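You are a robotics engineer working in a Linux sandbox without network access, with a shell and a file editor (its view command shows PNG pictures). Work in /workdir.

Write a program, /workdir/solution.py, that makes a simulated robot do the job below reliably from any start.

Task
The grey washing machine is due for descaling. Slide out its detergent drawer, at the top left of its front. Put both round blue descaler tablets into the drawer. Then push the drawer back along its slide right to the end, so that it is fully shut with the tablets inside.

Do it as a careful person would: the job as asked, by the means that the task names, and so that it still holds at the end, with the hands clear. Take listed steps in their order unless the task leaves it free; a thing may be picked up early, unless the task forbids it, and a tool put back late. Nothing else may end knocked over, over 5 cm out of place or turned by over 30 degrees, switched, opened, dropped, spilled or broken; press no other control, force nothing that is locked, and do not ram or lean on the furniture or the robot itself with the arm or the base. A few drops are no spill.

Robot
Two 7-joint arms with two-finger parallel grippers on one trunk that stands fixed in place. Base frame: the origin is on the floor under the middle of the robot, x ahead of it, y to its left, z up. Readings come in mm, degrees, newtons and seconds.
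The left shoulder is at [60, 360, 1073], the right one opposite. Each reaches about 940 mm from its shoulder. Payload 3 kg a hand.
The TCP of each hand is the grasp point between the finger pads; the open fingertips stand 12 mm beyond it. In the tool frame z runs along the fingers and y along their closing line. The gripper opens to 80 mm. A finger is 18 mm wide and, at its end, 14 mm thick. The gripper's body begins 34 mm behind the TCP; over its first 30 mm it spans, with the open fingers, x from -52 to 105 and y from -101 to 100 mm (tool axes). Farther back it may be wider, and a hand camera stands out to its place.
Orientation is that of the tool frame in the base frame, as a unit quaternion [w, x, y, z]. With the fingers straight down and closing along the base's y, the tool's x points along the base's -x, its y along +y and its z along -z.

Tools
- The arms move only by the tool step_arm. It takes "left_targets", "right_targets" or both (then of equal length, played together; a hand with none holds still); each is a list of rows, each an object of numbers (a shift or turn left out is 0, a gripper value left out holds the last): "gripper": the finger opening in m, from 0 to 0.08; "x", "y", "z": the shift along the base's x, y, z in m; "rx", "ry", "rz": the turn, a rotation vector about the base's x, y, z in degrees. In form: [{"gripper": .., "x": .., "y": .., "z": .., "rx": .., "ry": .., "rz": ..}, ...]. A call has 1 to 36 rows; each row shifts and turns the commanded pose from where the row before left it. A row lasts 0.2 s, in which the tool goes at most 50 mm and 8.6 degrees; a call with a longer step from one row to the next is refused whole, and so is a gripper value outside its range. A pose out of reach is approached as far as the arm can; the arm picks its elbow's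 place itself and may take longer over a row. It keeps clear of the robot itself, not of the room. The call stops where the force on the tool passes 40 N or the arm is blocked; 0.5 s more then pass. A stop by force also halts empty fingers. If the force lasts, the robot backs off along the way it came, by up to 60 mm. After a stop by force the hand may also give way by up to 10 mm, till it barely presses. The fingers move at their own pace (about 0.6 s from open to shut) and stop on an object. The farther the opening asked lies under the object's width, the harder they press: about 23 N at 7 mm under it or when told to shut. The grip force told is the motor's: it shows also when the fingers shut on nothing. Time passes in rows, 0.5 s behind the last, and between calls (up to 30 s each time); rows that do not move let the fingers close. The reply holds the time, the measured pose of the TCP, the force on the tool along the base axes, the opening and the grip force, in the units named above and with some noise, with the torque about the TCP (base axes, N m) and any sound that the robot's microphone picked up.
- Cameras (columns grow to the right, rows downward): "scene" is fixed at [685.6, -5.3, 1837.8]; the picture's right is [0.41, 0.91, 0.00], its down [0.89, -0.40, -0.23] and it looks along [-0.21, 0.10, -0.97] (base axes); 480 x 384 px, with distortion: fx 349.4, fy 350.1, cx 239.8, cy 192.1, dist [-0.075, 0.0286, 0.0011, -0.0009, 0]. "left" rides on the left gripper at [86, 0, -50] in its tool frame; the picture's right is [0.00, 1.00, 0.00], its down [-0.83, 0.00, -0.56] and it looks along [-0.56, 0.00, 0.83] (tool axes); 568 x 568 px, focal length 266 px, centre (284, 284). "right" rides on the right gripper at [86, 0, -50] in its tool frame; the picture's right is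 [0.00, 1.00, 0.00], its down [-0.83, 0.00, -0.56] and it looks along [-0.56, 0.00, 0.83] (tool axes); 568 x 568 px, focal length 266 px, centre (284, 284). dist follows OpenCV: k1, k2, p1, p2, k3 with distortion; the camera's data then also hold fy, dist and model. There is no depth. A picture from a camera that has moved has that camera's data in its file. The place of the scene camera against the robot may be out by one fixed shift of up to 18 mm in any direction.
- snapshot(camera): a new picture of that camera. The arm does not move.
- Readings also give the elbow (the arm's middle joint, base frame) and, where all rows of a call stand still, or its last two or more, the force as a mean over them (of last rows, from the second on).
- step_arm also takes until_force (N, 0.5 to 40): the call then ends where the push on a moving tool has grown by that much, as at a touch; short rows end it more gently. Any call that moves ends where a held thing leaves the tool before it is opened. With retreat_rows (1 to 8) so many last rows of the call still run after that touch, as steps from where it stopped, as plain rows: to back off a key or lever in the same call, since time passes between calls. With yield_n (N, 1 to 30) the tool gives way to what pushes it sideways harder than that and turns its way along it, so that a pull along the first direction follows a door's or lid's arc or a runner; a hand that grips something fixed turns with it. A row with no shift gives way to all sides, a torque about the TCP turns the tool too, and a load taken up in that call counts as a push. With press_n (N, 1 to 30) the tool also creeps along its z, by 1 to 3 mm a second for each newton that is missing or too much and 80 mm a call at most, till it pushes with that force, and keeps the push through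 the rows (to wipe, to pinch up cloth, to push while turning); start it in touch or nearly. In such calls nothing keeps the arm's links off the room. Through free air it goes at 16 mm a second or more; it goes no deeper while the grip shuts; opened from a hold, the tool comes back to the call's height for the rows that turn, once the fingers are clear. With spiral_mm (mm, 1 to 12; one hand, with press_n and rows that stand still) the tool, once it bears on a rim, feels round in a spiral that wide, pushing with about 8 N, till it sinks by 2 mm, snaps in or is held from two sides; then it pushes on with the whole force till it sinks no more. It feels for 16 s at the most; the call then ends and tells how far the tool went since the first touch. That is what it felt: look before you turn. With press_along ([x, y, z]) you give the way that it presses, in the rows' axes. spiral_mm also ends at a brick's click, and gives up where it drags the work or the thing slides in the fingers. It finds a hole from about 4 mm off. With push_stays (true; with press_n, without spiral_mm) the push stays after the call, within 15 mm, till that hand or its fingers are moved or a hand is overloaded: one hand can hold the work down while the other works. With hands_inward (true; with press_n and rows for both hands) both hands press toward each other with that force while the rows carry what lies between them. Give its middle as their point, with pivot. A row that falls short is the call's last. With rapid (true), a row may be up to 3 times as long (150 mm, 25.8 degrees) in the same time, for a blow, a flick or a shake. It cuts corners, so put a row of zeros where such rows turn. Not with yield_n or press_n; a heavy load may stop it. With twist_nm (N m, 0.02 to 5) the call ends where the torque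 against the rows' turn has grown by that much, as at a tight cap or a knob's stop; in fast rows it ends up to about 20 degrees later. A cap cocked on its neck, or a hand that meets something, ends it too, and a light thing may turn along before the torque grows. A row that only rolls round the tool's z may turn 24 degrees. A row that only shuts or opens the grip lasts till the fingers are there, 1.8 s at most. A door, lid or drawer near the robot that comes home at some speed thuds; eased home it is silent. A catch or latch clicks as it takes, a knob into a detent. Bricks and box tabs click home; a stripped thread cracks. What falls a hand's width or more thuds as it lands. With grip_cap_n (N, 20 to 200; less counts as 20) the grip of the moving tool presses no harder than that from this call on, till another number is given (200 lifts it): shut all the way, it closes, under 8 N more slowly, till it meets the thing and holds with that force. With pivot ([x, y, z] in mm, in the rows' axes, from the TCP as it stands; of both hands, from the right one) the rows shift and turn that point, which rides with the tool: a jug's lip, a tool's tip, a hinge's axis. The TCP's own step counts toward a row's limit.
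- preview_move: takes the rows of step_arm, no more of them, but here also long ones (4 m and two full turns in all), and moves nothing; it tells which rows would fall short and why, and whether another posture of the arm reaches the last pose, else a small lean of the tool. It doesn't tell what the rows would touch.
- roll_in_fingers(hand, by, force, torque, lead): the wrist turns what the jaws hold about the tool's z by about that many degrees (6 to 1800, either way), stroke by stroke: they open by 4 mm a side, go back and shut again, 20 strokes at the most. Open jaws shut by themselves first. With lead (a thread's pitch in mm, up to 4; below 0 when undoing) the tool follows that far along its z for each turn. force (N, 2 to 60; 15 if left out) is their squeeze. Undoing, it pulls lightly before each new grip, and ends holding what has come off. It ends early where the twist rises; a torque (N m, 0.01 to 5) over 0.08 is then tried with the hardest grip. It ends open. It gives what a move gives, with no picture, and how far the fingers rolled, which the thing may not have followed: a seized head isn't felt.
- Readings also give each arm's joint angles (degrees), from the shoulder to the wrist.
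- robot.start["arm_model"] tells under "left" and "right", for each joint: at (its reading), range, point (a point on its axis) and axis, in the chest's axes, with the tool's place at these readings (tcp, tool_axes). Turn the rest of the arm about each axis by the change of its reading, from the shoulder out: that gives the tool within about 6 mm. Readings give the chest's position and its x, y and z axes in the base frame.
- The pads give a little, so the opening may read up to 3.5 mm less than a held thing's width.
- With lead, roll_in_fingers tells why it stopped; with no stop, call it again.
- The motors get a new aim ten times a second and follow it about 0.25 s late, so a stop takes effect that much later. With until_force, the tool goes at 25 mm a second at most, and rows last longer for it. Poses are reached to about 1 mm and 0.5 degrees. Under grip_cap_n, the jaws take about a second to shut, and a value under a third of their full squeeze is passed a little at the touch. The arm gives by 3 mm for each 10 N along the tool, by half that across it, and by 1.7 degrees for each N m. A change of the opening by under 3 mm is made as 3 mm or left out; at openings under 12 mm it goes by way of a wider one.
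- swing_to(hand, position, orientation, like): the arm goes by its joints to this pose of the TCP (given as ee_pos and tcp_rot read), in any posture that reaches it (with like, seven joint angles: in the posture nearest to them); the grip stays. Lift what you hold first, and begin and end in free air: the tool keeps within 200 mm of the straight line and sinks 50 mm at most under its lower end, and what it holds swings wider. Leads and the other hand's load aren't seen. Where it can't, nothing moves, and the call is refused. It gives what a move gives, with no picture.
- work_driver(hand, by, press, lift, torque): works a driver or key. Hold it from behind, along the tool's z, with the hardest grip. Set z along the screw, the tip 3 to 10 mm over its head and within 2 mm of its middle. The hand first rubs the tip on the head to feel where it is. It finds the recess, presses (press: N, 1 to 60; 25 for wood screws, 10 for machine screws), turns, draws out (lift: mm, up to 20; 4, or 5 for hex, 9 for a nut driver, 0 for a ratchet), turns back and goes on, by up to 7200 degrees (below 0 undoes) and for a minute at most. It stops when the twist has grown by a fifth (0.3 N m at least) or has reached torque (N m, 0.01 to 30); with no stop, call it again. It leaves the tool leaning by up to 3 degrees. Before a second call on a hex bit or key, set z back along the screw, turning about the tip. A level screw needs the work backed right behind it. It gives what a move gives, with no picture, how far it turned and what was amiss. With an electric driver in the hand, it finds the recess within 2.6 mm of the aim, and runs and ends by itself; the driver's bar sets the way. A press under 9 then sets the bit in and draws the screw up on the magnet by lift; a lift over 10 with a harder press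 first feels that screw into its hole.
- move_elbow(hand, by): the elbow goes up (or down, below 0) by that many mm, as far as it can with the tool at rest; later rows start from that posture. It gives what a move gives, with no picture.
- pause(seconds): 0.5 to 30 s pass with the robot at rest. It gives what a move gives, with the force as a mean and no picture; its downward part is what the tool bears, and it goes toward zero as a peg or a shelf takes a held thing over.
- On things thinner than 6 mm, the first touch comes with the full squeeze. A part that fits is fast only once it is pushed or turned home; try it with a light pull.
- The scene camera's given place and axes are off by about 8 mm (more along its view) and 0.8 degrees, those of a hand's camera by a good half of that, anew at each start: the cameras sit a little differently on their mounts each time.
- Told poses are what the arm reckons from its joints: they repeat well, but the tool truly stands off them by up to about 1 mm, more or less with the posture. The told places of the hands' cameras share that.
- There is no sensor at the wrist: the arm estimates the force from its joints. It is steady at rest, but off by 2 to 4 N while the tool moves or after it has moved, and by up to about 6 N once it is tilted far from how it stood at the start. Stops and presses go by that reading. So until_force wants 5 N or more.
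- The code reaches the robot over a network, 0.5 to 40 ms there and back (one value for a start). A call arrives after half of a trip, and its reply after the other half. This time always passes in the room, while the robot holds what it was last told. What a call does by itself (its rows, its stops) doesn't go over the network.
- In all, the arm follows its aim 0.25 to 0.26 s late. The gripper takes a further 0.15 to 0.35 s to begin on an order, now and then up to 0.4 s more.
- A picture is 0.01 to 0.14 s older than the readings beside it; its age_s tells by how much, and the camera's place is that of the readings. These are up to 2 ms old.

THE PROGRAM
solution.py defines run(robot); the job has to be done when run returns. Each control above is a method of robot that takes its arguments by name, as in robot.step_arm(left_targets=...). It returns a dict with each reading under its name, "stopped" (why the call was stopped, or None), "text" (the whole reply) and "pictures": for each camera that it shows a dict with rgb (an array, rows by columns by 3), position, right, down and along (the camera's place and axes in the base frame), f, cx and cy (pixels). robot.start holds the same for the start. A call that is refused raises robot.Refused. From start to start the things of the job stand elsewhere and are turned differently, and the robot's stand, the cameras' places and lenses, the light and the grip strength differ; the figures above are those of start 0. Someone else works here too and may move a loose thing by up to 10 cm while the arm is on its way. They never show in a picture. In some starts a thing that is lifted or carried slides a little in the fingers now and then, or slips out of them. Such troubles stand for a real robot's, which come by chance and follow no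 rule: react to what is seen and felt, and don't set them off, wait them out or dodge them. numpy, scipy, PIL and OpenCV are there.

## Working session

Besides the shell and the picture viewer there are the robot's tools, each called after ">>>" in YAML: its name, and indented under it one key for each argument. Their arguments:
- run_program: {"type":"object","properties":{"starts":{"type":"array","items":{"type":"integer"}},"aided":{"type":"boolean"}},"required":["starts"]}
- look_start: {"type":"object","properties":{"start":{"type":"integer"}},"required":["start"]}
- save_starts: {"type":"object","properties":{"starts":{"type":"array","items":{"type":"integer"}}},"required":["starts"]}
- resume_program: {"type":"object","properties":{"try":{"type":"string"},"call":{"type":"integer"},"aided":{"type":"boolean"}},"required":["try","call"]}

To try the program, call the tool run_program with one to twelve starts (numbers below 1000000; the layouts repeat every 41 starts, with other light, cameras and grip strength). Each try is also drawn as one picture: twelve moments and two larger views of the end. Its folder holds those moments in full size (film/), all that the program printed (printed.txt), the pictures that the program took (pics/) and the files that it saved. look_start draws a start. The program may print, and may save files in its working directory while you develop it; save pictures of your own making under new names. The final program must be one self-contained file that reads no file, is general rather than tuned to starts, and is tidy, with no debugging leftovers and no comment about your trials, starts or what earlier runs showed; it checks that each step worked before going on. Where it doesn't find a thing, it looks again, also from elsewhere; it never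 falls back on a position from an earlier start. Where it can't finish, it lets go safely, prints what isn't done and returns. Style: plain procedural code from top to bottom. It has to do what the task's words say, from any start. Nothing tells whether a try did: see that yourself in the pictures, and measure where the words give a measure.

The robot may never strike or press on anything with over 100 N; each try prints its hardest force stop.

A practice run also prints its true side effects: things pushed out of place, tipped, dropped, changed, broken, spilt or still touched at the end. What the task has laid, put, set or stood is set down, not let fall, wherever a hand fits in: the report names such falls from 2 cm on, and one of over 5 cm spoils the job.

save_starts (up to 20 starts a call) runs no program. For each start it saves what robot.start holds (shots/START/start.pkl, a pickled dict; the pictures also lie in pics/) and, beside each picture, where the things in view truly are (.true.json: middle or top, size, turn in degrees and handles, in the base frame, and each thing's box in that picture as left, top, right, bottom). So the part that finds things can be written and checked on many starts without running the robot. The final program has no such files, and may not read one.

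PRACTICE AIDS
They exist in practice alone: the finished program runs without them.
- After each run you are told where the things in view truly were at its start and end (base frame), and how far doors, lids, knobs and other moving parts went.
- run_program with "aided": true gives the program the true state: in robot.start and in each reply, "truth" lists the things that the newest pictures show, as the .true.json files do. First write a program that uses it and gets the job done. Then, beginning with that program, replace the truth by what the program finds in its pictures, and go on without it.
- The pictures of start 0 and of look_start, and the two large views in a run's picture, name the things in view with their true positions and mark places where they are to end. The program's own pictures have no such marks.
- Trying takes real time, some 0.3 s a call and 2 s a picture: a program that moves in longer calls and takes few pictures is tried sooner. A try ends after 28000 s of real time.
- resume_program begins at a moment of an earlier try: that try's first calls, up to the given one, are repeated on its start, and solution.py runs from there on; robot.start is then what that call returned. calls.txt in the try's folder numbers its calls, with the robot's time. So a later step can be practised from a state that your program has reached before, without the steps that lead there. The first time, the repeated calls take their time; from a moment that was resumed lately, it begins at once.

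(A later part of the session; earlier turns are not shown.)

```bash
cd /workdir; cat dev/p5_job.py
```

```text
# ---------------------------------------------------------------- moving

TOUCH_FORCE, HOME_FORCE = 8.0, 30.0
OPEN_PULL, OPEN_ENOUGH, SHUT_TOLERANCE = 160.0, 145.0, 8.0
DRAG_PRESS, SLID_PIXELS = 2.5, 2.2
AWKWARD = 180.0


def command(job, control, **arguments):
    """Call one of the robot's controls and keep its readings; tell why it stopped short, if so."""
    job.now = {**job.now, **getattr(job.robot, control)(**arguments)}
    return job.now["stopped"]


def where(job, hand):
    """TCP and tool axes in the machine's frame."""
    tcp, tool = tool_pose(job.now, hand)
    return job.axes.T @ (tcp - job.origin), job.axes.T @ tool


def glide(job, hand, place, axes, stride=20.0, **options):
    """Move a tool straight to a pose, by about stride in each row; tell whether it got there."""
    tcp, tool = where(job, hand)
    shift, spin = job.axes @ (place - tcp), job.axes @ np.degrees(turn_between(tool, axes))
    count = int(max(np.linalg.norm(shift) / stride, np.linalg.norm(spin) / 6)) + 1
    step = np.append(shift / 1000, spin) / count
    rows = [dict(zip(("x", "y", "z", "rx", "ry", "rz"), step.tolist()))] * count
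    for first in range(0, count, 36):
        if command(job, "step_arm", **{f"{hand}_targets": rows[first:first + 36]}, **options):
            return False
    return True


def shift_by(job, hand, shift, **options):
    tcp, tool = where(job, hand)
    return glide(job, hand, tcp + shift, tool, **options)


def set_fingers(job, hand, opening):
    command(job, "step_arm", **{f"{hand}_targets": [{"gripper": opening / 1000}]})


def holds(job, hand, width):
    return (width - 6 < job.now[f"{hand}_finger_gap"] < width + 4
            and job.now[f"{hand}_grip_force"] > 8)


def holds_tablet(job, hand):
    return holds(job, hand, 2 * TABLET_RADIUS)


def swing(job, hand, first, last):
    """Swing an arm between postures, by halves if that is far or refused; tell if it got there."""
    degrees = np.abs(last - first).max()
    if degrees < 38:
        (tcp,), (tool,), _, _ = forward(job.arms[hand], last)
        x, y, z, w = Rotation.from_matrix(job.axes @ tool).as_quat().tolist()
        try:
            return not command(job, "swing_to", hand=hand, orientation=[w, x, y, z],
                               position=(job.axes @ tcp + job.origin).tolist(), like=last.tolist())
        except job.robot.Refused:
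            if degrees < 6:
                return glide(job, hand, tcp, tool, stride=5, until_force=TOUCH_FORCE)
    middle = (first + last) / 2
    return swing(job, hand, first, middle) and swing(job, hand, middle, last)


def travel(job, hand, goals, costs):
    """Bring an arm to one of the postures; tell to which, or None."""
    for _ in range(3):
        path, number = route(job, hand, goals, costs)
        if path is not None and all(swing(job, hand, *leg) for leg in zip(path, path[1:])):
            return number
    return None


def park(job, hand):
    at_rest = np.abs(posture_of(job, hand) - job.rests[hand]).max() < 12
    return at_rest or travel(job, hand, [job.rests[hand]], [0]) is not None


def by_either(planner, job, *arguments):
    return [plan for hand in OTHER for plan in planner(job, hand, *arguments)]


def take_up(job, plans):
    """Park one arm and bring the other to the entry of a good plan; return that plan, or None."""
    if not plans:
        return None
    hand = min(plans, key=lambda plan: plan.cost).hand
    plans = [plan for plan in plans if plan.hand == hand]
    if not park(job, OTHER[hand]):
        return None
    opening = plans[0].course["entry"].opening
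    if abs(job.now[f"{hand}_finger_gap"] - opening) > 3:
        set_fingers(job, hand, opening)
    number = travel(job, hand, [plan.posture for plan in plans], [plan.cost for plan in plans])
    return None if number is None else plans[number]


def go(job, plan, name, shift=0.0, **options):
    """Move to a stop of a plan; tell whether the tool got there."""
    goal, number = plan.course[name], plan.number
    return glide(job, plan.hand, goal.places[number] + shift, goal.axes[number], **options)


def take_view(job, hand):
    command(job, "snapshot", camera=hand)
    return hand_view(job, hand, job.now["pictures"][hand], job.now)


def look(job, hand):
    """Take a picture and bring the machine's frame and the tablets' places up to date."""
    view = take_view(job, hand)
    refine_frame(job, view)
    note_tablets(job, view)
    return view


def look_at(job, target):
    """Take a picture of a place with whichever hand gets there best; None if neither does."""
    plan = take_up(job, by_either(look_plans, job, target))
    return plan and look(job, plan.hand)


# ---------------------------------------------------------------- the steps of the job

def find_machine(job):
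    """Find the machine and the tablets, looking again from further back if need be."""
    pictures = job.robot.start["pictures"]
    job.mounts = {hand: mount_error(pictures[hand], job.now, hand) for hand in OTHER}
    views = [hand_view(job, hand, pictures[hand], job.now) for hand in OTHER]
    found = machine_in(view_of(pictures["scene"]), views)
    for _ in range(3):
        if not found:
            rows = [{"x": -0.01, "ry": -3.0}] * 4
            command(job, "step_arm", left_targets=rows, right_targets=rows, until_force=TOUCH_FORCE)
            views = [take_view(job, hand) for hand in OTHER]
            command(job, "snapshot", camera="scene")
            found = machine_in(view_of(job.now["pictures"]["scene"]), views)
    if not found:
        raise Unfinished("the washing machine was not found")
    set_frame(job, *found)
    job.matches = [border_match(views, border_pairs(BORDERS + DRAWER_BORDERS, 2.5, 6))]
    for view in views:
        note_tablets(job, view)
    job.rests = {hand: rest_posture(job, hand) for hand in OTHER}


def pull_handle(job):
    """Draw the drawer out by its handle, as far as an arm can follow it."""
    for pull in (OPEN_PULL, 110, 85, 70, 58):
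        plans = by_either(handle_plans, job, pull)
        if plans:
            break
    plan = take_up(job, plans)
    if not plan:
        return
    hand = plan.hand
    look(job, hand)
    if go(job, plan, "entry") and go(job, plan, "grip", until_force=TOUCH_FORCE):
        set_fingers(job, hand, 0)
        if holds(job, hand, HANDLE_THICKNESS):
            before = where(job, hand)[0]
            go(job, plan, "drawn", stride=8)
            if holds(job, hand, HANDLE_THICKNESS):
                job.pulled += (before - where(job, hand)[0])[0]
        set_fingers(job, hand, HANDLE_OPENING)
    shift_by(job, hand, -45 * where(job, hand)[1][:, 2])
    job.pulled = drawer_in(job, take_view(job, hand))


def slide_drawer(job, goals):
    """Slide the open drawer with the fingertips to the first of the goals that is in reach.

    At its shut end it is pressed home. Tells whether it then stood firm in that place.
    """
    for goal in goals:
        plans = by_either(slide_plans, job, goal)
        if plans:
            break
    plan = take_up(job, plans)
    if not plan:
        return False
    hand, way = plan.hand, U * np.sign(job.pulled - goal)
    touching = plan.course["slid"].places[plan.number] + SHORT_OF_TOUCH * way
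    firm = False
    if go(job, plan, "entry") and go(job, plan, "before", until_force=TOUCH_FORCE):
        if go(job, plan, "slid", (SHORT_OF_TOUCH if goal else -8) * way, stride=8) and not goal:
            firm = not go(job, plan, "slid", 34 * way, stride=1.25, until_force=HOME_FORCE)
        pulled = goal + (touching - where(job, hand)[0])[0]
        job.pulled = min(pulled, job.pulled) if way[0] > 0 else max(pulled, job.pulled)
        firm = firm and job.pulled < SHUT_TOLERANCE
        job.pulled = 0.0 if firm else max(job.pulled, 1.0)
        shift_by(job, hand, -16 * way)
    shift_by(job, hand, -45 * where(job, hand)[1][:, 2])
    job.pulled = drawer_in(job, take_view(job, hand))
    return firm and job.pulled == 0


def open_drawer(job):
    for _ in range(6):
        if job.pulled < 50:
            pull_handle(job)
        elif job.pulled < OPEN_ENOUGH:
            slide_drawer(job, [OPEN_PULL - 2])
    if job.pulled < OPEN_ENOUGH:
        raise Unfinished("the drawer could not be slid out")


def shut_drawer(job):
    for _ in range(6):
        if slide_drawer(job, [0] + [goal for goal in (50, 75, 100) if goal < job.pulled - 20]):
            return
    raise Unfinished("the drawer could not be pushed home")


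def without(job, tablet):
    return [other for other in job.tablets if other is not tablet]


def hover_over(job, plan, tablet):
    """Hover over a tablet and look at it again; return it as it is seen now.

    If it is gone, or lies where the plan no longer fits, the hand goes back and None is returned.
    """
    touch = plan.course["touch"]
    place, axes = touch.places[[plan.number]], touch.axes[[plan.number]]
    if go(job, plan, "entry") and go(job, plan, "hover", stride=10):
        job.tablets = without(job, tablet)
        look(job, plan.hand)
        for seen in job.tablets:
            shift, scene = seen.middle - tablet.middle, altered(job, tablets=without(job, seen))
            gap = hand_gaps(scene, place + shift, axes, touch.opening, touch.spared)[0]
            if np.linalg.norm(shift) < 12 and gap > 4:
                return seen
    go(job, plan, "entry", stride=10)
    return None


def drag(job, plan, tablet):
    seen = hover_over(job, plan, tablet)
    if seen:
        shift = seen.middle - tablet.middle - DRAG_PRESS * UP
        if go(job, plan, "touch", shift, stride=3, until_force=2 * TOUCH_FORCE):
            go(job, plan, "drawn", shift, stride=5, until_force=2 * TOUCH_FORCE)
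        shift_by(job, plan.hand, 30 * UP, stride=10)
        job.tablets = without(job, seen)
        look(job, plan.hand)


def pick_up(job, plan, tablet):
    """Grip a tablet and lift it; tell whether it is in the fingers."""
    seen = hover_over(job, plan, tablet)
    if not seen:
        return False
    shift = seen.middle - tablet.middle
    job.tablets = without(job, seen)
    if go(job, plan, "touch", shift, stride=4, until_force=TOUCH_FORCE):
        set_fingers(job, plan.hand, 0)
        if holds_tablet(job, plan.hand):
            go(job, plan, "lifted", shift, stride=6)
        if holds_tablet(job, plan.hand):
            return True
        set_fingers(job, plan.hand, PICK_OPENING)
    go(job, plan, "hover", stride=10)
    look(job, plan.hand)
    go(job, plan, "entry", stride=10)
    return False


def set_down(job, hand):
    """Lower a tablet that is still held onto what lies under it, let it go and rise again."""
    if holds_tablet(job, hand):
        place, axes = where(job, hand)
        shift_by(job, hand, -170 * UP, stride=5, until_force=TOUCH_FORCE)
        set_fingers(job, hand, RELEASE_OPENING)
        glide(job, hand, place, axes)


def seat_of(job, hand):
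    """The picture row in which a hand's camera shows the tablet that it holds; NaN if none."""
    view = take_view(job, hand)
    tcp, tool = tool_pose(job.now, hand)
    column, row = project(view, tcp + 9 * tool[:, 2]).astype(int)
    rows = [np.nonzero(spot)[0].mean() for spot in blue_spots(view) if spot[row, column]]
    return np.median(rows) if rows else np.nan


def carry(job, plan, tablet):
    """Bring a tablet to the plan's end and let it go there; then look where it lies.

    One that has slid in the fingers is not taken over the drawer: it is laid on the machine's top.
    """
    hand, low = plan.hand, plan.course["low"].places[plan.number]
    into_drawer = low[0] < FURNITURE["machine"][0]

    def bring(*names):
        return all(go(job, plan, name, stride=16) and holds_tablet(job, hand) for name in names)

    def slid():
        return into_drawer and abs(seat_of(job, hand) - seat) > SLID_PIXELS

    if not pick_up(job, plan, tablet):
        return
    seat = seat_of(job, hand) if into_drawer else None
    if bring("clear", "turned", "out", "down", "over") and not slid() and bring("above"):
        if bring("near"):
            go(job, plan, "low", -2 * UP, stride=4.5, until_force=TOUCH_FORCE)
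        if holds_tablet(job, hand) and where(job, hand)[0][2] < low[2] + 12:
            if into_drawer:
                job.released.append(low)
            set_fingers(job, hand, RELEASE_OPENING)
        go(job, plan, "above")
        go(job, plan, "over" if holds_tablet(job, hand) else "sight")
    set_down(job, hand)
    look(job, hand)


def advance(job, tablet):
    """Bring a tablet into the drawer or, where that is awkward, nearer to it or into the open.

    Tells whether a way was found.
    """
    scene = altered(job, tablets=without(job, tablet))
    picks = grasps(scene, tablet)
    step, plans = carry, by_either(carry_plans, scene, tablet, picks, releases(scene))
    at_hand = tablet.support == "machine" and tablet.middle[0] < 120
    if not at_hand and not any(plan.cost < AWKWARD for plan in plans):
        plans = by_either(carry_plans, scene, tablet, picks, None) or plans
    if tablet.support in OPEN_GROUND and not any(plan.cost < AWKWARD for plan in plans):
        drags = by_either(drag_plans, scene, tablet) if tablet.middle[0] > 225 or not plans else []
        step, plans = (drag, drags) if drags else (step, plans)
    plan = take_up(job, plans)
    if plan:
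        step(job, plan, tablet)
    return bool(plan)


def search(job):
    """Look over the places where a tablet may lie until both are known."""
    targets = [(210, -440, 966), (100, -340, 868), (100, -80, 868), (140, -640, 844)]
    targets.insert(0 if len(job.released) > len(job.tablets) else 3, (100 - job.pulled, 0, 740))
    for target in targets:
        if len(job.tablets) < TABLETS:
            look_at(job, np.array(target, float))


def load_tablets(job):
    for _ in range(20):
        if all(tablet.support == "tray" for tablet in job.tablets):
            search(job)
        loose = [tablet for tablet in job.tablets if tablet.support != "tray"]
        if not loose and max(len(job.tablets), len(job.released)) >= TABLETS:
            return
        for tablet in sorted(loose, key=lambda tablet: tablet.middle[0]):
            if advance(job, tablet):
                break
    raise Unfinished("a tablet could not be found or reached")


def run(robot):
    job = SimpleNamespace(robot=robot, now=dict(robot.start), rng=np.random.default_rng(0),
                          pulled=0.0, tablets=[], released=[], rests={})
    steps = [("find the washing machine", find_machine), ("slide out the drawer", open_drawer),
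             ("put both tablets in", load_tablets), ("shut the drawer", shut_drawer)]
    try:
        while steps:
            steps[0][1](job)
            steps.pop(0)
        print("Both tablets are in the drawer and it is shut.")
    except (Unfinished, robot.Refused) as trouble:
        print(f"Stopped: {trouble}. Not done: {', '.join(name for name, _ in steps)}.")
    for hand in job.rests:
        set_down(job, hand)
        park(job, hand)
```

```bash
cd /workdir; cat dev/dbg.py; ls runs/033_start296; head -12 runs/033_start296/calls.txt | cut -c1-400; sed -n 325,336p dev/p4_plan.py; sed -n 50,75p dev/p4_plan.py
```

```text
import pickle, time, traceback
np.set_printoptions(precision=1, suppress=True, linewidth=170)
LOG = []; TAG = ['']; TRACE = []
def trace(*a): TRACE.append(' '.join(map(str, a)))
def _wrap(name, show):
    f = globals()[name]
    def g(*a, **k):
        t0 = time.time(); r = f(*a, **k)
        m = show(r, *a, **k)
        if m is not None: trace(f'  [{name} {time.time()-t0:.1f}s] {m}')
        return r
    globals()[name] = g
_command = command
def command(job, control, **a):
    try: r = _command(job, control, **a)
    except job.robot.Refused as e:
        trace('REFUSED', control, e); raise
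    hand = a.get('hand') or a.get('camera') or ('left' if 'left_targets' in a else 'right')
    rec = {k: v for k, v in job.now.items() if k not in ('pictures', 'truth', 'arm_model')}
    rec.update(control=control, hand=hand, tag=TAG[0], pulled=job.pulled, args={k: v for k, v in a.items() if 'targets' not in k})
    if hasattr(job, 'origin'): rec.update(origin=job.origin, yaw=job.yaw)
    LOG.append(rec)
    if control != 'snapshot' and hasattr(job, 'arms'):
        q = posture_of(job, hand); p, R = where(job, hand)
        ag = arm_gaps(job, hand, q, posture_of(job, OTHER[hand]))[0]
        extra = f" dq{np.abs(q - a['like']).max():.0f}" if 'like' in a else ''
        snd = [l for l in job.now['text'].splitlines() if 'sound' in l or 'heard' in l]
        trace(f"{len(LOG)} {control[:5]} {hand[0]} {TAG[0]} {p} F{job.axes.T @ job.now[hand + '_contact_force']} g{job.now[hand + '_finger_gap']:.1f}/{job.now[hand + '_grip_force']:.0f} arm{ag:.0f} j{joint_room(job.arms[hand], q):.0f}{extra} {r or ''} {' '.join(snd)}")
    TAG[0] = ''
    return r
_go = go
def go(job, plan, name, *a, **k):
    TAG[0] = name
    return _go(job, plan, name, *a, **k)
def _yt(a): return f'y{np.degrees(np.arctan2(-a[0,1],a[1,1])):.0f} t{np.degrees(np.arcsin(a[2,0])):.0f} l{np.degrees(np.arcsin(a[2,1])):.0f}'
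def _pl(r, job, hand, *a):
    if not r: return f'{hand} none'
    p = r[0]; last = list(p.course.values())[-1]
    return f"{hand} {len(r)} cost {p.cost:.0f} {_yt(p.course['entry'].axes[p.number])} > {_yt(last.axes[p.number])} {last.places[p.number]}"
for n in ('handle_plans', 'slide_plans', 'carry_plans', 'drag_plans', 'look_plans'): _wrap(n, _pl)
_wrap('route', lambda r, job, hand, *a: f'{hand} ' + ('NONE' if r[0] is None else f'{len(r[0])-1} legs, goal {r[1]} {r[0][-1].round()}'))
_wrap('note_tablets', lambda r, job, v: f'frame {job.origin[:2]} {job.yaw:.2f} ' + ' '.join(f'{t.support}{t.middle[:2]}{t.fit:.2f}' for t in job.tablets))
_wrap('drawer_in', lambda r, job, v: f'seen {r} believed {job.pulled:.1f}')
_wrap('seat_of', lambda r, job, hand: f'{r:.1f}')
def _tu(r, job, plans):
    if r: return f'from actual posture: {rehearse(altered(job, tablets=[]), r.hand, r.course, np.array([r.number]), posture_of(job, r.hand)[None])[0]:.0f} planned {rehearse(altered(job, tablets=[]), r.hand, r.course, np.array([r.number]), r.posture[None])[0]:.0f}'
_wrap('take_up', _tu)
_run = run
def run(robot):
    try: _run(robot)
    finally:
        pickle.dump(LOG, open('log.pkl', 'wb')); open('trace.txt', 'w').write('\n'.join(TRACE) + '\n')
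        for l in TRACE:
            if 'NONE' in l or ('stopped' in l or 'heard' in l) and 'as much as' not in l: print(l[:40], l[75:].split('):')[-1][:45], l[l.find('heard'):] if 'heard' in l else '')
        print([l[l.find(']'):] for l in TRACE if 'note_tablets' in l][-1:], [l.split()[-1] for l in TRACE if 'seat_of' in l])
calls.txt
film
film.png
log.pkl
pics
printed.txt
solution.py
trace.txt
1 6.4 s swing_to
2 7.6 s swing_to
3 8.8 s swing_to
4 10.1 s swing_to
5 11.2 s step_arm
6 12.9 s swing_to
7 15.3 s swing_to
8 17.1 s swing_to
9 19.1 s swing_to
10 20.4 s swing_to
11 20.5 s snapshot
12 21.3 s step_arm
    down[:, 2] = height
    above = np.column_stack([low[:, :2], height])
    share = 0.5 - 0.006 * stretch[:, None]
    sight = above + share * (over - above)
    sight_axes = turn(share * stretch[:, None] * outward, 1) @ last_axes
    width = 2 * TABLET_RADIUS
    course.update(lifted=stop(lifted, axes, width, 6, [tablet.support]),
                  clear=stop(clear, axes, width, 6),
                  turned=stop(turned, turned_axes, width, 8),
                  out=stop(out, out_axes, width, 8),
                  down=stop(down, down_axes, width, 8),
                  over=stop(over, over_axes, width, 8),
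    tcp, tool, _, _ = forward(arm, first[:90])
    raised = tcp + job.rng.uniform((-80, -80, 0), (40, 60, 240), (90, 3))
    vias[:90] = inverse(arm, raised, tool, first[:90], 5)[0]
    vias = vias[joint_room(arm, vias) > JOINT_MARGIN]
    vias = vias[clearance(job, hand, vias, beside) > TRAVEL_MARGIN + 15][:300]
    nodes = np.vstack([ends, vias])
    gaps = clearance(job, hand, nodes, beside)
    lengths = np.linalg.norm((nodes[:, None] - nodes) * [1.5, 1.5, 1, 1, 0.6, 0.6, 0.4], axis=2)
    weights = 10 + lengths * (1 + lengths / 600)
    sound = set()

    def clear(a, b):
        degrees = np.abs(nodes[b] - nodes[a]).max()
        parts = np.linspace(0, 1, int(degrees / 1.5) + 2)
        wanted = np.minimum(gaps[a] + 0.4 * degrees * parts, gaps[b] + 0.4 * degrees * (1 - parts))
        kept = clearance(job, hand, nodes[a] + parts[:, None] * (nodes[b] - nodes[a]), beside)
        return (kept >= np.minimum(wanted - 3, TRAVEL_MARGIN)).all()

    for _ in range(400):
        distances, previous = dijkstra(weights, indices=0, return_predecessors=True)
        totals = distances[1:len(goals) + 1] + 10 * np.asarray(costs)
        if not np.isfinite(totals.min()):
            break
        path = [totals.argmin() + 1]
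        while path[0]:
            path.insert(0, previous[path[0]])
```

```bash
cd /workdir; cat dev/tools2.py; cat runs/033_start308/trace.txt | cut -c1-220
```

```text
exec(open('/workdir/dev/tools.py').read())
_unit=unit
for f in sorted(glob.glob('/workdir/dev/p[0-9]_*.py')): exec(compile(open(f).read(),f,'exec'))
def fakejob(s,pulled=0.0):
    st=ld(f'/workdir/shots/{s}/start.pkl'); O,A=truthW(s)
    job=SimpleNamespace(robot=SimpleNamespace(start=st),now=dict(st),pulled=pulled,tablets=[],matches=[],rests={},released=[],rng=np.random.default_rng(0))
    set_frame(job,O,np.degrees(np.arctan2(A[1,0],A[0,0]))); return job
def startviews(s,pulled=0.0):
    job=fakejob(s,pulled); st=job.now; M=ld('/workdir/dev/mounts.pkl'); job.mounts={h:M[s,h] for h in OTHER}
    return job,{c:(hand_view(job,c,st['pictures'][c],st) if c!='scene' else view_of(st['pictures'][c])) for c in ('right','left','scene')}
def tabs(job,s): return [SimpleNamespace(middle=job.axes.T@(t['centre']-job.origin),support='shelf') for t in truthT(s) if t['name']=='descaler tablet']
def yt(a): return f'y{np.degrees(np.arctan2(-a[0,1],a[1,1])):.0f} t{np.degrees(np.arcsin(a[2,0])):.0f}'
  [note_tablets 0.1s] frame [918.4 261. ] -45.50 
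  [note_tablets 0.0s] frame [918.4 261. ] -45.50 shelf[ 188.5 -411.7]0.97 shelf[ 247.1 -450.3]0.96
  [route 0.1s] left 1 legs, goal 0 [-16. -45. -25. 135.   6.  93.  -4.]
  [route 0.1s] right 1 legs, goal 0 [  8. -41.  -8. 145.  10.  89.  -8.]
  [handle_plans 0.8s] left 8 cost 19 y90 t-0 l-82 > y90 t-0 l-82 [-206.5   -2.   784.9]
  [handle_plans 0.0s] right none
  [route 0.1s] right 1 legs, goal 0 [  8. -41.  -8. 145.  10.  89.  -8.]
1 swing r  [  43.3 -681.7 1194.9] F[ 0.1 -0.1  0.3] g80.0/0 arm188 j52 dq2  
2 swing r  [  13.  -814.7 1131.7] F[ 0.1 -0.6 -0.5] g80.0/0 arm155 j28 dq0  
3 step_ l  [-227.2 -181.  1210.1] F[-0.4  0.2 -0.9] g40.0/0 arm196 j66  
  [route 0.2s] left 2 legs, goal 0 [  5.  70. -11.  68. 127.  60. -50.]
4 swing l  [-143.7 -157.5 1155.1] F[-2.  -3.1 -0.7] g40.0/0 arm195 j59 dq4  
5 swing l  [ -79.2 -107.9 1104.6] F[-2.3 -1.5 -0.6] g40.0/0 arm123 j52 dq1  
6 swing l  [ -45.   -38.9 1042.1] F[-2.6 -0.5  2. ] g40.0/0 arm76 j46 dq0  
7 swing l  [-46.5  35.8 959.6] F[-1.3 -0.9  0.8] g40.0/0 arm60 j39 dq3  
8 swing l  [-46.4  -1.9 784.8] F[-2.7 -0.9  3. ] g40.0/0 arm102 j29 dq3  
  [take_up 23.2s] from actual posture: 5 planned 5
  [note_tablets 0.0s] frame [913.9 259.7] -44.99 shelf[ 188.5 -411.7]0.97 shelf[ 247.1 -450.3]0.96
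10 step_ l entry [-46.8  -2.1 784.7] F[-2.5 -0.7  1.8] g40.0/0 arm100 j31  
11 step_ l grip [ -1.9  -1.2 778.7] F[-3.  -1.8 -0.1] g40.0/0 arm82 j22  
12 step_ l  [ -1.9  -1.2 777.9] F[-5.  -4.4  0.2] g9.6/20 arm82 j22  
13 step_ l drawn [-160.7   -1.2  778.1] F[-1.8 -4.5 -1.6] g9.6/21 arm84 j41  
14 step_ l  [-161.3   -0.3  780.3] F[-3.7 -1.8  0.8] g39.7/0 arm82 j41  
15 step_ l  [-206.5   -1.8  785.3] F[-1.9 -1.5  3.1] g39.7/0 arm81 j44  
  [drawer_in 0.0s] seen 158.8161782285096 believed 158.8
  [carry_plans 7.3s] left 8 cost 213 y22 t-27 l0 > y6 t-1 l10 [-54.4  -9.  774. ]
  [carry_plans 0.4s] right none
  [carry_plans 7.1s] left 8 cost 80 y-162 t27 l0 > y-156 t27 l0 [  75.1 -174.8  881.1]
  [carry_plans 10.2s] right 8 cost 80 y3 t-30 l0 > y25 t-30 l0 [  74.1 -245.9  881.2]
  [route 0.1s] left 2 legs, goal 0 [-16. -45. -25. 135.   6.  93.  -4.]
17 swing l  [-275.5   -0.6  927.7] F[-2.5 -1.5  0.4] g39.7/0 arm65 j64 dq2  
18 swing l  [-379.3  -33.4 1035.4] F[-2.3 -1.   0.5] g39.7/0 arm71 j57 dq0  
19 swing l  [-494.6 -132.6 1159.7] F[-1.6 -0.1 -1.8] g39.7/0 arm151 j48 dq0  
20 swing l  [-640.5 -232.6 1207.2] F[-1.6 -2.1 -0.8] g39.7/0 arm184 j39 dq1  
21 step_ r  [   9.  -810.9 1132.1] F[ 0.1  0.1 -1. ] g49.9/0 arm156 j29  
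  [route 0.1s] right 2 legs, goal 0 [  7.  25.  26.  91. -45.  64.  93.]
22 swing r  [  60.  -691.2 1167.1] F[ 0.5 -1.3 -0.8] g49.9/0 arm196 j45 dq1  
23 swing r  [  44.4 -533.5 1191.8] F[ 1.8 -0.2  0. ] g49.9/0 arm194 j61 dq2  
24 swing r  [  74.5 -460.7 1137.5] F[ 0.8 -0.3 -2.7] g49.9/0 arm200 j48 dq1  
25 swing r  [  99.3 -391.3 1068.2] F[ 0.1 -0.3 -1.8] g49.9/0 arm147 j27 dq2  
  [take_up 66.3s] from actual posture: 4 planned 4
26 step_ r entry [  98.6 -390.1 1069.1] F[ 0.8 -0.  -0.8] g49.9/0 arm148 j26  
27 step_ r hover [ 164.1 -411.6 1047.2] F[ 0.4  1.1 -0.2] g49.9/0 arm102 j31  
  [note_tablets 0.1s] frame [913.5 259.9] -44.63 shelf[ 245.  -452.8]0.93 shelf[ 185.6 -413.1]0.92
29 step_ r touch [ 183.8 -413.1  976. ] F[ 1.1 -1.1 -0.5] g49.9/0 arm89 j28  
30 step_ r  [ 183.9 -413.1  976.3] F[ 0.8 -1.1 -0.5] g30.4/21 arm89 j28  
31 step_ r lifted [ 176.5 -413.1 1002.4] F[ 0.8 -1.  -2.4] g30.4/21 arm94 j29  
32 step_ r clear [ 186.4 -394.3 1008.9] F[ 0.9 -0.6 -1.7] g30.4/20 arm74 j31  
33 step_ r turned [ 186.1 -393.4 1026.4] F[ 1.5 -1.8 -2.5] g30.4/20 arm82 j42  
34 step_ r out [ 103.2 -393.  1025.9] F[ 3.  -0.  -2.2] g30.4/21 arm151 j43  
35 step_ r down [  93.6 -347.9  901.6] F[ 0.5  0.2 -0.8] g30.4/20 arm90 j32  
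36 step_ r over [  74.9 -268.6  901.9] F[ 1.5 -1.2  0.1] g30.4/21 arm106 j38  
37 step_ r above [  74.1 -246.1  901.5] F[-0.2 -2.5 -0.1] g30.4/21 arm106 j31  
38 step_ r near [  74.2 -246.1  899. ] F[ 1.7 -2.   0. ] g30.4/21 arm103 j31  
39 step_ r low [  74.  -245.6  881.4] F[ 1.8 -3.1  1.2] g30.4/21 arm86 j30  
40 step_ r  [  73.7 -245.1  880.9] F[ 0.5 -0.5  1.1] g40.3/0 arm86 j30  
41 step_ r above [  74.6 -246.3  898.8] F[ 1.2 -1.8 -2.5] g40.6/0 arm103 j31  
42 step_ r sight [  73.8 -257.6  901.8] F[ 0.1 -0.7 -1.9] g40.6/0 arm106 j36  
  [note_tablets 0.1s] frame [913.7 259.9] -44.66 machine[  75.5 -245.2]0.91 shelf[ 245.  -452.8]0.93
  [carry_plans 11.1s] left 8 cost 185 y-4 t-11 l0 > y-3 t-1 l9 [-75.1  13.4 775. ]
  [carry_plans 0.4s] right none
  [route 0.1s] right 2 legs, goal 0 [  8. -41.  -8. 145.  10.  89.  -8.]
44 swing r  [ 132.1 -399.5 1016.8] F[ 0.1 -0.4 -2. ] g40.6/0 arm107 j56 dq1  
45 swing r  [ 137.5 -586.6 1102.1] F[-0.2  0.1 -1.7] g40.6/0 arm160 j66 dq2  
46 swing r  [  87.4 -714.9 1136. ] F[ 1.8 -0.2 -0.3] g40.6/0 arm197 j48 dq0  
47 swing r  [   4.  -810.2 1132.2] F[ 1.4 -1.4  0.6] g40.6/0 arm156 j29 dq0  
48 step_ l  [-641.1 -228.8 1206.8] F[-1.4 -2.5 -0.8] g49.6/0 arm184 j38  
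  [route 0.1s] left 2 legs, goal 0 [ 34.  33. -12.  95.  16.  44. -35.]
49 swing l  [-450.  -132.9 1191.4] F[-0.9  0.1 -1. ] g49.6/0 arm191 j53 dq1  
50 swing l  [-197.6 -161.8 1108.6] F[-1.1 -0.3 -1.7] g49.6/0 arm223 j68 dq6  
51 swing l  [  -5.  -282.4  939.2] F[-1.1 -1.1 -2.3] g49.6/0 arm168 j65 dq2  
  [take_up 49.8s] from actual posture: 48 planned 48
52 step_ l entry [  -4.3 -283.6  939.4] F[-1.6 -0.8 -2.3] g49.6/0 arm168 j65  
53 step_ l hover [  71.1 -245.2  922.5] F[-0.6 -1.4 -1.4] g49.6/0 arm98 j34  
  [note_tablets 0.1s] frame [912.6 260.6] -44.60 machine[ 100.7 -303.2]0.82 shelf[ 245.  -452.8]0.93
55 step_ l entry [  -4.7 -282.4  939.5] F[-0.7 -0.3 -1.1] g49.6/0 arm169 j65  
  [carry_plans 13.1s] left 8 cost 159 y0 t-15 l0 > y-8 t1 l10 [-60.5  -3.7 772. ]
  [carry_plans 0.4s] right none
  [route 0.1s] left 1 legs, goal 0 [ 36.  40.  -9.  86.  14.  41. -24.]
56 swing l  [  58.6 -329.7  925.9] F[-2.   0.  -1.8] g49.6/0 arm116 j56 dq1  
  [take_up 32.0s] from actual posture: 35 planned 35
57 step_ l entry [  58.9 -329.9  925.8] F[-2.1 -0.5 -1.5] g49.6/0 arm116 j56  
58 step_ l hover [  96.1 -303.2  909.8] F[-2.1 -1.3 -2.2] g49.6/0 arm76 j40  
  [note_tablets 0.1s] frame [912.6 260.6] -44.58 machine[ 103.5 -304.2]0.93 shelf[ 245.  -452.8]0.93
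60 step_ l touch [ 103.5 -304.7  881. ] F[-2.5 -2.3  0.6] g49.6/0 arm54 j37  
61 step_ l  [ 103.6 -304.7  881. ] F[-2.5 -2.3  0.6] g30.4/21 arm54 j37  
62 step_ l lifted [  98.7 -303.4  908.1] F[-2.5 -1.7 -2.9] g30.4/20 arm74 j39  
  [seat_of 0.9s] 380.3
64 step_ l clear [  63.5 -317.   923. ] F[-0.7 -1.7 -1.7] g30.4/21 arm111 j53  
65 step_ l turned [  62.8 -316.3  924.6] F[-0.9 -0.5 -1. ] g30.4/21 arm119 j45  
66 step_ l out [ 109.7 -316.9  924.3] F[-1.1 -1.3 -0.4] g30.4/21 arm80 j48  
67 step_ l down [ 109.7 -314.5  918.8] F[-1.1 -1.8  0.2] g30.4/21 arm76 j48  
68 step_ l over [ 68.3 -63.8 916.4] F[-0.1 -2.5 -1.4] g30.4/21 arm110 j33  
  [seat_of 0.9s] 379.3
70 step_ l above [-60.   -3.1 918.3] F[ 1.4 -1.4 -1.5] g30.4/21 arm126 j24  
71 step_ l near [-60.7  -3.2 789.5] F[-0.7 -1.4 -0.9] g30.4/20 arm51 j20  
72 step_ l low [-60.7  -3.7 770.5] F[ 0.8 -0.9 -1.2] g30.4/21 arm34 j19  
73 step_ l  [-60.6  -3.9 770.3] F[ 1.  -0.4 -2.3] g40.3/0 arm34 j19  
74 step_ l above [-60.7  -3.9 917.2] F[ 0.3 -0.4 -1.9] g40.3/0 arm126 j24  
75 step_ l sight [-21.6 -21.4 918.1] F[-0.1 -0.8 -1.6] g40.3/0 arm149 j32  
  [note_tablets 0.0s] frame [912.7 260.5] -44.61 tray[-65.3   0.6]0.93 shelf[ 245.  -452.8]0.93
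  [carry_plans 6.4s] left 8 cost 276 y1 t-46 l0 > y-0 t-10 l-1 [-43.8 -18.9 783. ]
  [carry_plans 0.4s] right none
  [carry_plans 5.8s] left 8 cost 112 y-1 t-46 l0 > y2 t-46 l0 [  79.6 -274.8  881.1]
  [carry_plans 6.3s] right 8 cost 100 y13 t-21 l0 > y4 t-21 l0 [  74.5 -260.6  880.7]
  [route 0.1s] left 2 legs, goal 0 [-16. -45. -25. 135.   6.  93.  -4.]
77 swing l  [-134.2   36.9 1134.4] F[-0.5 -0.2 -1.3] g40.3/0 arm112 j45 dq0  
78 swing l  [-287.4   27.3 1308. ] F[-1.3 -0.7 -1.1] g40.3/0 arm131 j59 dq3  
79 swing l  [-512.8  -62.9 1279.3] F[-0.3  0.4 -0.3] g40.3/0 arm146 j62 dq0  
80 swing l  [-641.5 -227.1 1206.5] F[-2.3  0.7 -0.2] g40.3/0 arm184 j39 dq1  
81 step_ r  [   5.3 -810.4 1132.1] F[ 1.  -0.7 -1. ] g49.6/0 arm156 j29  
  [route 0.1s] right 1 legs, goal 0 [ 12.  18.   2.  98. -20.  51.  55.]
82 swing r  [ 149.5 -662.1 1136.6] F[ 0.8 -0.7 -1.7] g49.6/0 arm173 j52 dq1  
83 swing r  [ 227.4 -471.7 1079.4] F[ 1.5 -1.8 -1.4] g49.6/0 arm92 j64 dq1  
  [take_up 61.6s] from actual posture: 16 planned 16
84 step_ r entry [ 226.4 -472.5 1078.3] F[ 1.  -0.9 -1.6] g49.6/0 arm92 j64  
85 step_ r hover [ 228.9 -455.3 1047.1] F[ 1.4 -2.  -2.2] g49.6/0 arm90 j62  
  [note_tablets 0.1s] frame [912.7 260.5] -44.61 shelf[ 243.6 -452.2]0.94 tray[-65.3   0.6]0.93
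87 step_ r touch [ 242.2 -453.3  975.4] F[ 0.6 -0.   0.4] g49.6/0 arm76 j61  
88 step_ r  [ 242.  -453.3  975.4] F[ 0.1 -0.4 -0.1] g30.7/21 arm77 j61  
89 step_ r lifted [ 238.1 -453.7 1003.5] F[ 1.1 -0.2  0. ] g30.7/21 arm81 j61  
90 step_ r clear [ 230.7 -455.5 1019.1] F[ 1.8 -1.8 -1.7] g30.7/21 arm89 j62  
91 step_ r turned [ 230.3 -455.6 1021.4] F[ 1.3 -1.6 -1.8] g30.7/21 arm88 j62  
92 step_ r out [  96.8 -450.  1020.5] F[ 2.6 -0.9 -2.9] g30.7/21 arm167 j44  
93 step_ r down [  92.4 -422.9  931.3] F[ 0.6 -0.4 -1.8] g30.7/21 arm102 j30  
94 step_ r over [  72.9 -269.5  929.7] F[ 0.9 -0.5 -1.6] g30.7/21 arm115 j29  
95 step_ r above [  74.8 -260.5  930. ] F[ 1.1 -1.4 -2.2] g30.7/20 arm114 j16  
96 step_ r near [  73.8 -260.   899.6] F[ 1.2 -0.6 -0.2] g30.7/21 arm98 j18  
97 step_ r low [  75.2 -260.5  880.4] F[ 1.2 -2.1  2.2] g30.7/21 arm90 j17  
98 step_ r  [  75.3 -260.3  880.5] F[ 0.4 -2.4  2.6] g40.3/0 arm90 j17  
99 step_ r above [  74.3 -261.3  927.9] F[ 1.  -0.1 -2.1] g40.6/0 arm113 j17  
100 step_ r sight [  74.2 -264.8  930.7] F[ 0.8 -1.6 -1.9] g40.6/0 arm115 j23  
  [note_tablets 0.1s] frame [912.7 260.6] -44.55 machine[  77.  -261.2]0.93 tray[-65.3   0.6]0.93
  [carry_plans 11.1s] left 8 cost 232 y-9 t-19 l0 > y-7 t3 l7 [-60.2 -10.9 769. ]
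  [carry_plans 0.4s] right none
  [route 0.1s] right 2 legs, goal 0 [  8. -41.  -8. 145.  10.  89.  -8.]
102 swing r  [ 107.6 -362.9 1056.6] F[ 1.3 -1.7 -2.6] g40.6/0 arm97 j41 dq0  
103 swing r  [ 107.7 -497.2 1151.3] F[ 0.8 -0.1 -0.9] g40.6/0 arm158 j60 dq4  
104 swing r  [  85.1 -671.8 1171.6] F[ 0.5 -2.  -1.1] g40.6/0 arm190 j57 dq1  
105 swing r  [   4.3 -809.6 1132.1] F[-0.2 -1.2 -1.4] g40.6/0 arm156 j29 dq0  
106 step_ l  [-641.2 -226.7 1206.6] F[-1.8 -2.5 -1.9] g50.6/0 arm184 j39  
  [route 0.1s] left 2 legs, goal 0 [ 23.  28.  -1. 102.  19.  35. -46.]
107 swing l  [-408.5  -82.1 1187. ] F[-2.3 -0.9 -1.7] g50.6/0 arm180 j54 dq0  
108 swing l  [-195.  -121.5 1092.1] F[-1.9 -0.9 -0.7] g50.6/0 arm227 j63 dq1  
109 swing l  [ -15.3 -269.9  957. ] F[-0.4 -1.1 -1.4] g50.6/0 arm190 j68 dq0  
  [take_up 48.3s] from actual posture: 44 planned 43
110 step_ l entry [ -15.6 -269.6  956.7] F[-0.6 -0.8 -1.8] g50.6/0 arm191 j68  
111 step_ l hover [  66.6 -258.5  925.7] F[-1.2 -1.3 -1.6] g50.6/0 arm116 j48  
  [note_tablets 0.1s] frame [912.5 260.6] -44.52 machine[  73.3 -259.7]0.94 tray[-65.3   0.6]0.93
113 step_ l touch [  72.9 -259.5  880. ] F[-1.7 -1.1 -0.7] g50.6/0 arm89 j46  
114 step_ l  [  73.  -259.4  879.9] F[-1.9 -1.5 -0.8] g30.4/21 arm89 j46  
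115 step_ l lifted [  67.6 -259.1  907.7] F[-1.6 -0.9 -2.6] g30.4/21 arm106 j48  
  [seat_of 0.6s] 381.1
117 step_ l clear [  69.5 -323.7  911.1] F[-0.7 -0.4 -1.6] g30.4/21 arm106 j55  
118 step_ l turned [  69.6 -324.3  910.3] F[-0.4 -0.8 -2.3] g30.4/22 arm105 j56  
119 step_ l out [  76.9 -325.   911.1] F[-1.1 -1.3 -2. ] g30.4/21 arm100 j54  
120 step_ l down [  75.2 -281.2  922.7] F[-0.4 -1.5 -1. ] g30.4/21 arm104 j54  
121 step_ l over [ 74.3 -68.  922.7] F[-0.3 -0.8 -1.5] g30.4/22 arm105 j23  
  [seat_of 0.9s] 381.1
123 step_ l above [-59.8 -10.4 921.9] F[ 0.4 -2.1 -1.3] g30.4/21 arm127 j18  
124 step_ l near [-59.9 -11.6 786.9] F[-0.1 -0.6 -1.6] g30.4/21 arm53 j15  
125 step_ l low [-60.8 -10.9 766.8] F[ 1.1 -0.2 -1.3] g30.4/21 arm35 j14  
126 step_ l  [-60.9 -10.8 766.7] F[ 1.1 -0.2 -1.3] g40.6/0 arm34 j14  
127 step_ l above [-59.6 -11.1 921.7] F[ 0.3 -1.  -1.4] g40.6/0 arm128 j18  
128 step_ l sight [-15.6 -30.  921.9] F[-0.9 -1.5 -0.1] g40.6/0 arm150 j25  
  [note_tablets 0.1s] frame [912.5 260.6] -44.52 tray[-60.8  -7.6]0.77
  [look_plans 0.2s] left 8 cost 16 y-74 t20 l0 > y-74 t20 l0 [-52.2 -23.6 924.5]
  [look_plans 0.1s] right none
130 step_ l  [-15.7 -30.  921.9] F[-1.1 -1.6  0.2] g80.0/0 arm150 j25  
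  [route 0.1s] left 1 legs, goal 0 [  20.   56.  -18.   59.   -5.   60. -106.]
131 swing l  [-33.2 -27.5 921.4] F[ 0.1 -0.6 -1.3] g80.0/0 arm150 j27 dq2  
132 swing l  [-51.9 -23.2 924.6] F[ 0.9 -0.1  0.2] g80.0/0 arm152 j29 dq2  
  [take_up 8.5s] from actual posture: 0 planned 0
  [note_tablets 0.1s] frame [912.5 260.6] -44.52 tray[-64.9  -8.1]0.73
  [look_plans 0.2s] left 8 cost 15 y-144 t30 l0 > y-144 t30 l0 [ 132.8 -495.2 1099.9]
  [look_plans 0.2s] right 8 cost 16 y55 t-18 l0 > y55 t-18 l0 [ 191.  -466.7 1115.7]
  [route 0.4s] left 2 legs, goal 0 [  49.   37.   -5.   70.  -19.   50. -135.]
134 swing l  [ 124.5 -466.4 1063.3] F[-1.6 -1.6 -0.7] g80.0/0 arm74 j42 dq2  
135 swing l  [ 133.1 -494.7 1099.7] F[-0.3 -2.  -3. ] g80.0/0 arm52 j40 dq4  
  [take_up 9.8s] from actual posture: 0 planned 0
  [note_tablets 0.0s] frame [912.7 260.7] -44.53 tray[-64.9  -8.1]0.73
  [look_plans 0.2s] left 8 cost 13 y-144 t23 l0 > y-144 t23 l0 [  60.7 -369.   989.5]
  [look_plans 0.2s] right 8 cost 18 y93 t-27 l0 > y93 t-27 l0 [ 103.1 -395.1 1019.9]
  [route 0.1s] left 1 legs, goal 3 [  39.   37.   -4.   72.  -12.   61. -122.]
137 swing l  [  77.2 -380.5 1039.7] F[-0.6 -0.7 -1.3] g80.0/0 arm132 j43 dq1  
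  [take_up 4.0s] from actual posture: 0 planned 0
  [note_tablets 0.1s] frame [912.7 260.7] -44.53 tray[-61.9  -1.9]0.77
  [look_plans 0.2s] left 8 cost 13 y-127 t37 l0 > y-127 t37 l0 [  63.4 -129.2  979.2]
  [look_plans 0.1s] right 8 cost 35 y-98 t39 l0 > y-98 t39 l0 [  78.3 -239.8 1055.6]
  [route 0.1s] left 1 legs, goal 2 [  27.   42.  -10.   74.  -11.   41. -141.]
139 swing l  [  48.2 -156.2 1002.4] F[-0.4 -1.  -1.7] g80.0/0 arm150 j44 dq3  
  [take_up 3.8s] from actual posture: 0 planned 0
  [note_tablets 0.1s] frame [913.1 260.6] -44.58 tray[-67.9   0.6]0.82
  [look_plans 0.1s] left 8 cost 16 y168 t31 l0 > y168 t31 l0 [  51.7 -621.7  977.1]
  [look_plans 0.2s] right 8 cost 14 y55 t-3 l0 > y55 t-3 l0 [ 118.  -671.8  982.1]
  [route 0.1s] left 2 legs, goal 0 [-16. -45. -25. 135.   6.  93.  -4.]
141 swing l  [-180.3  -21.7 1120.4] F[ 0.3 -0.6 -1.4] g80.0/0 arm170 j59 dq1  
142 swing l  [-427.3  -17.  1190.4] F[-0.2 -1.8 -2.4] g80.0/0 arm134 j70 dq4  
143 swing l  [-563.7 -108.  1213.5] F[ 0.3 -0.9 -0.7] g80.0/0 arm190 j54 dq1  
144 swing l  [-640.5 -227.7 1206.7] F[-0.4 -1.5 -0.4] g80.0/0 arm184 j39 dq0  
145 step_ r  [   4.4 -810.1 1132.6] F[-0.  -1.1 -0.4] g79.7/0 arm156 j29  
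  [route 0.1s] right 1 legs, goal 0 [  4.  -8.   3. 143.   1.  42.  -4.]
146 swing r  [  76.4 -739.3 1063.5] F[-0.2 -2.  -0.8] g79.7/0 arm214 j30 dq2  
147 swing r  [ 117.6 -672.1  982.4] F[ 2.1 -1.7 -0.6] g79.7/0 arm145 j31 dq2  
  [take_up 22.9s] from actual posture: 0 planned 0
  [note_tablets 0.0s] frame [913.1 260.6] -44.58 
  [slide_plans 1.1s] left 8 cost 36 y179 t73 l-1 > y179 t73 l-1 [-38.5 -22.6 830.2]
  [slide_plans 0.0s] right none
  [route 0.1s] right 1 legs, goal 0 [  8. -41.  -8. 145.  10.  89.  -8.]
149 swing r  [  75.1 -740.4 1063.3] F[-0.7 -1.6 -0.4] g79.7/0 arm215 j30 dq2  
150 swing r  [   3.9 -810.5 1132.4] F[ 1.8 -1.6  0.7] g79.7/0 arm156 j29 dq1  
151 step_ l  [-641.2 -227.6 1207. ] F[-1.1 -1.6 -0.9] g0.0/17 arm184 j39  
  [route 0.1s] left 2 legs, goal 0 [ -2.  44. -11. 105. 115.  64.  32.]
152 swing l  [-464.  -200.4 1179.1] F[-0.9 -1.8 -2.1] g0.0/16 arm193 j43 dq0  
153 swing l  [-301.6 -192.1 1118.7] F[-3.5 -2.4  1.4] g0.0/16 arm152 j47 dq4  
154 swing l  [-223.3  -87.8 1006. ] F[-3.4 -1.8  2. ] g0.0/16 arm113 j58 dq1  
155 swing l  [-197.9  -22.5  829.7] F[-3.1 -1.5  1.4] g0.0/16 arm104 j49 dq0  
  [take_up 27.9s] from actual posture: 44 planned 44
156 step_ l entry [-196.8  -22.8  829.9] F[-2.8 -0.9  0.9] g0.0/17 arm105 j49  
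157 step_ l before [-153.4  -23.4  817.9] F[-3.8 -1.6  1.3] g0.0/17 arm90 j47  
158 step_ l slid [  7.3 -22.8 818. ] F[-6.1 -2.5  0.7] g0.0/16 arm-29 j32  
159 step_ l slid [ 20.  -22.9 818. ] F[-5.8 -4.7  0.1] g0.0/0 arm-29 j29 stopped in row 16 (left hand): the force on the tool passed its limit at 40 N (the readings are from after the stop); the commanded pose is now the
160 step_ l  [  4.3 -22.6 817.1] F[-3.3 -0.8 -0.5] g0.0/0 arm90 j32  
161 step_ l  [-38.7 -22.3 830.1] F[-1.8 -1.1 -0.6] g0.0/0 arm125 j40  
  [drawer_in 0.0s] seen 0.0 believed 0.0
  [route 0.1s] left 2 legs, goal 0 [-16. -45. -25. 135.   6.  93.  -4.]
163 swing l  [-106.1   -0.  1042.2] F[-1.6 -2.2  1.2] g0.0/0 arm59 j58 dq1  
164 swing l  [-238.1  -29.2 1194. ] F[-1.8 -1.1 -1.7] g0.0/0 arm67 j68 dq0  
165 swing l  [-451.8 -109.8 1238.8] F[-0.8 -1.3 -0.9] g0.0/0 arm158 j57 dq0  
166 swing l  [-641.5 -227.2 1206.7] F[-1.1 -0.4 -2.1] g0.0/0 arm184 j38 dq1  
```

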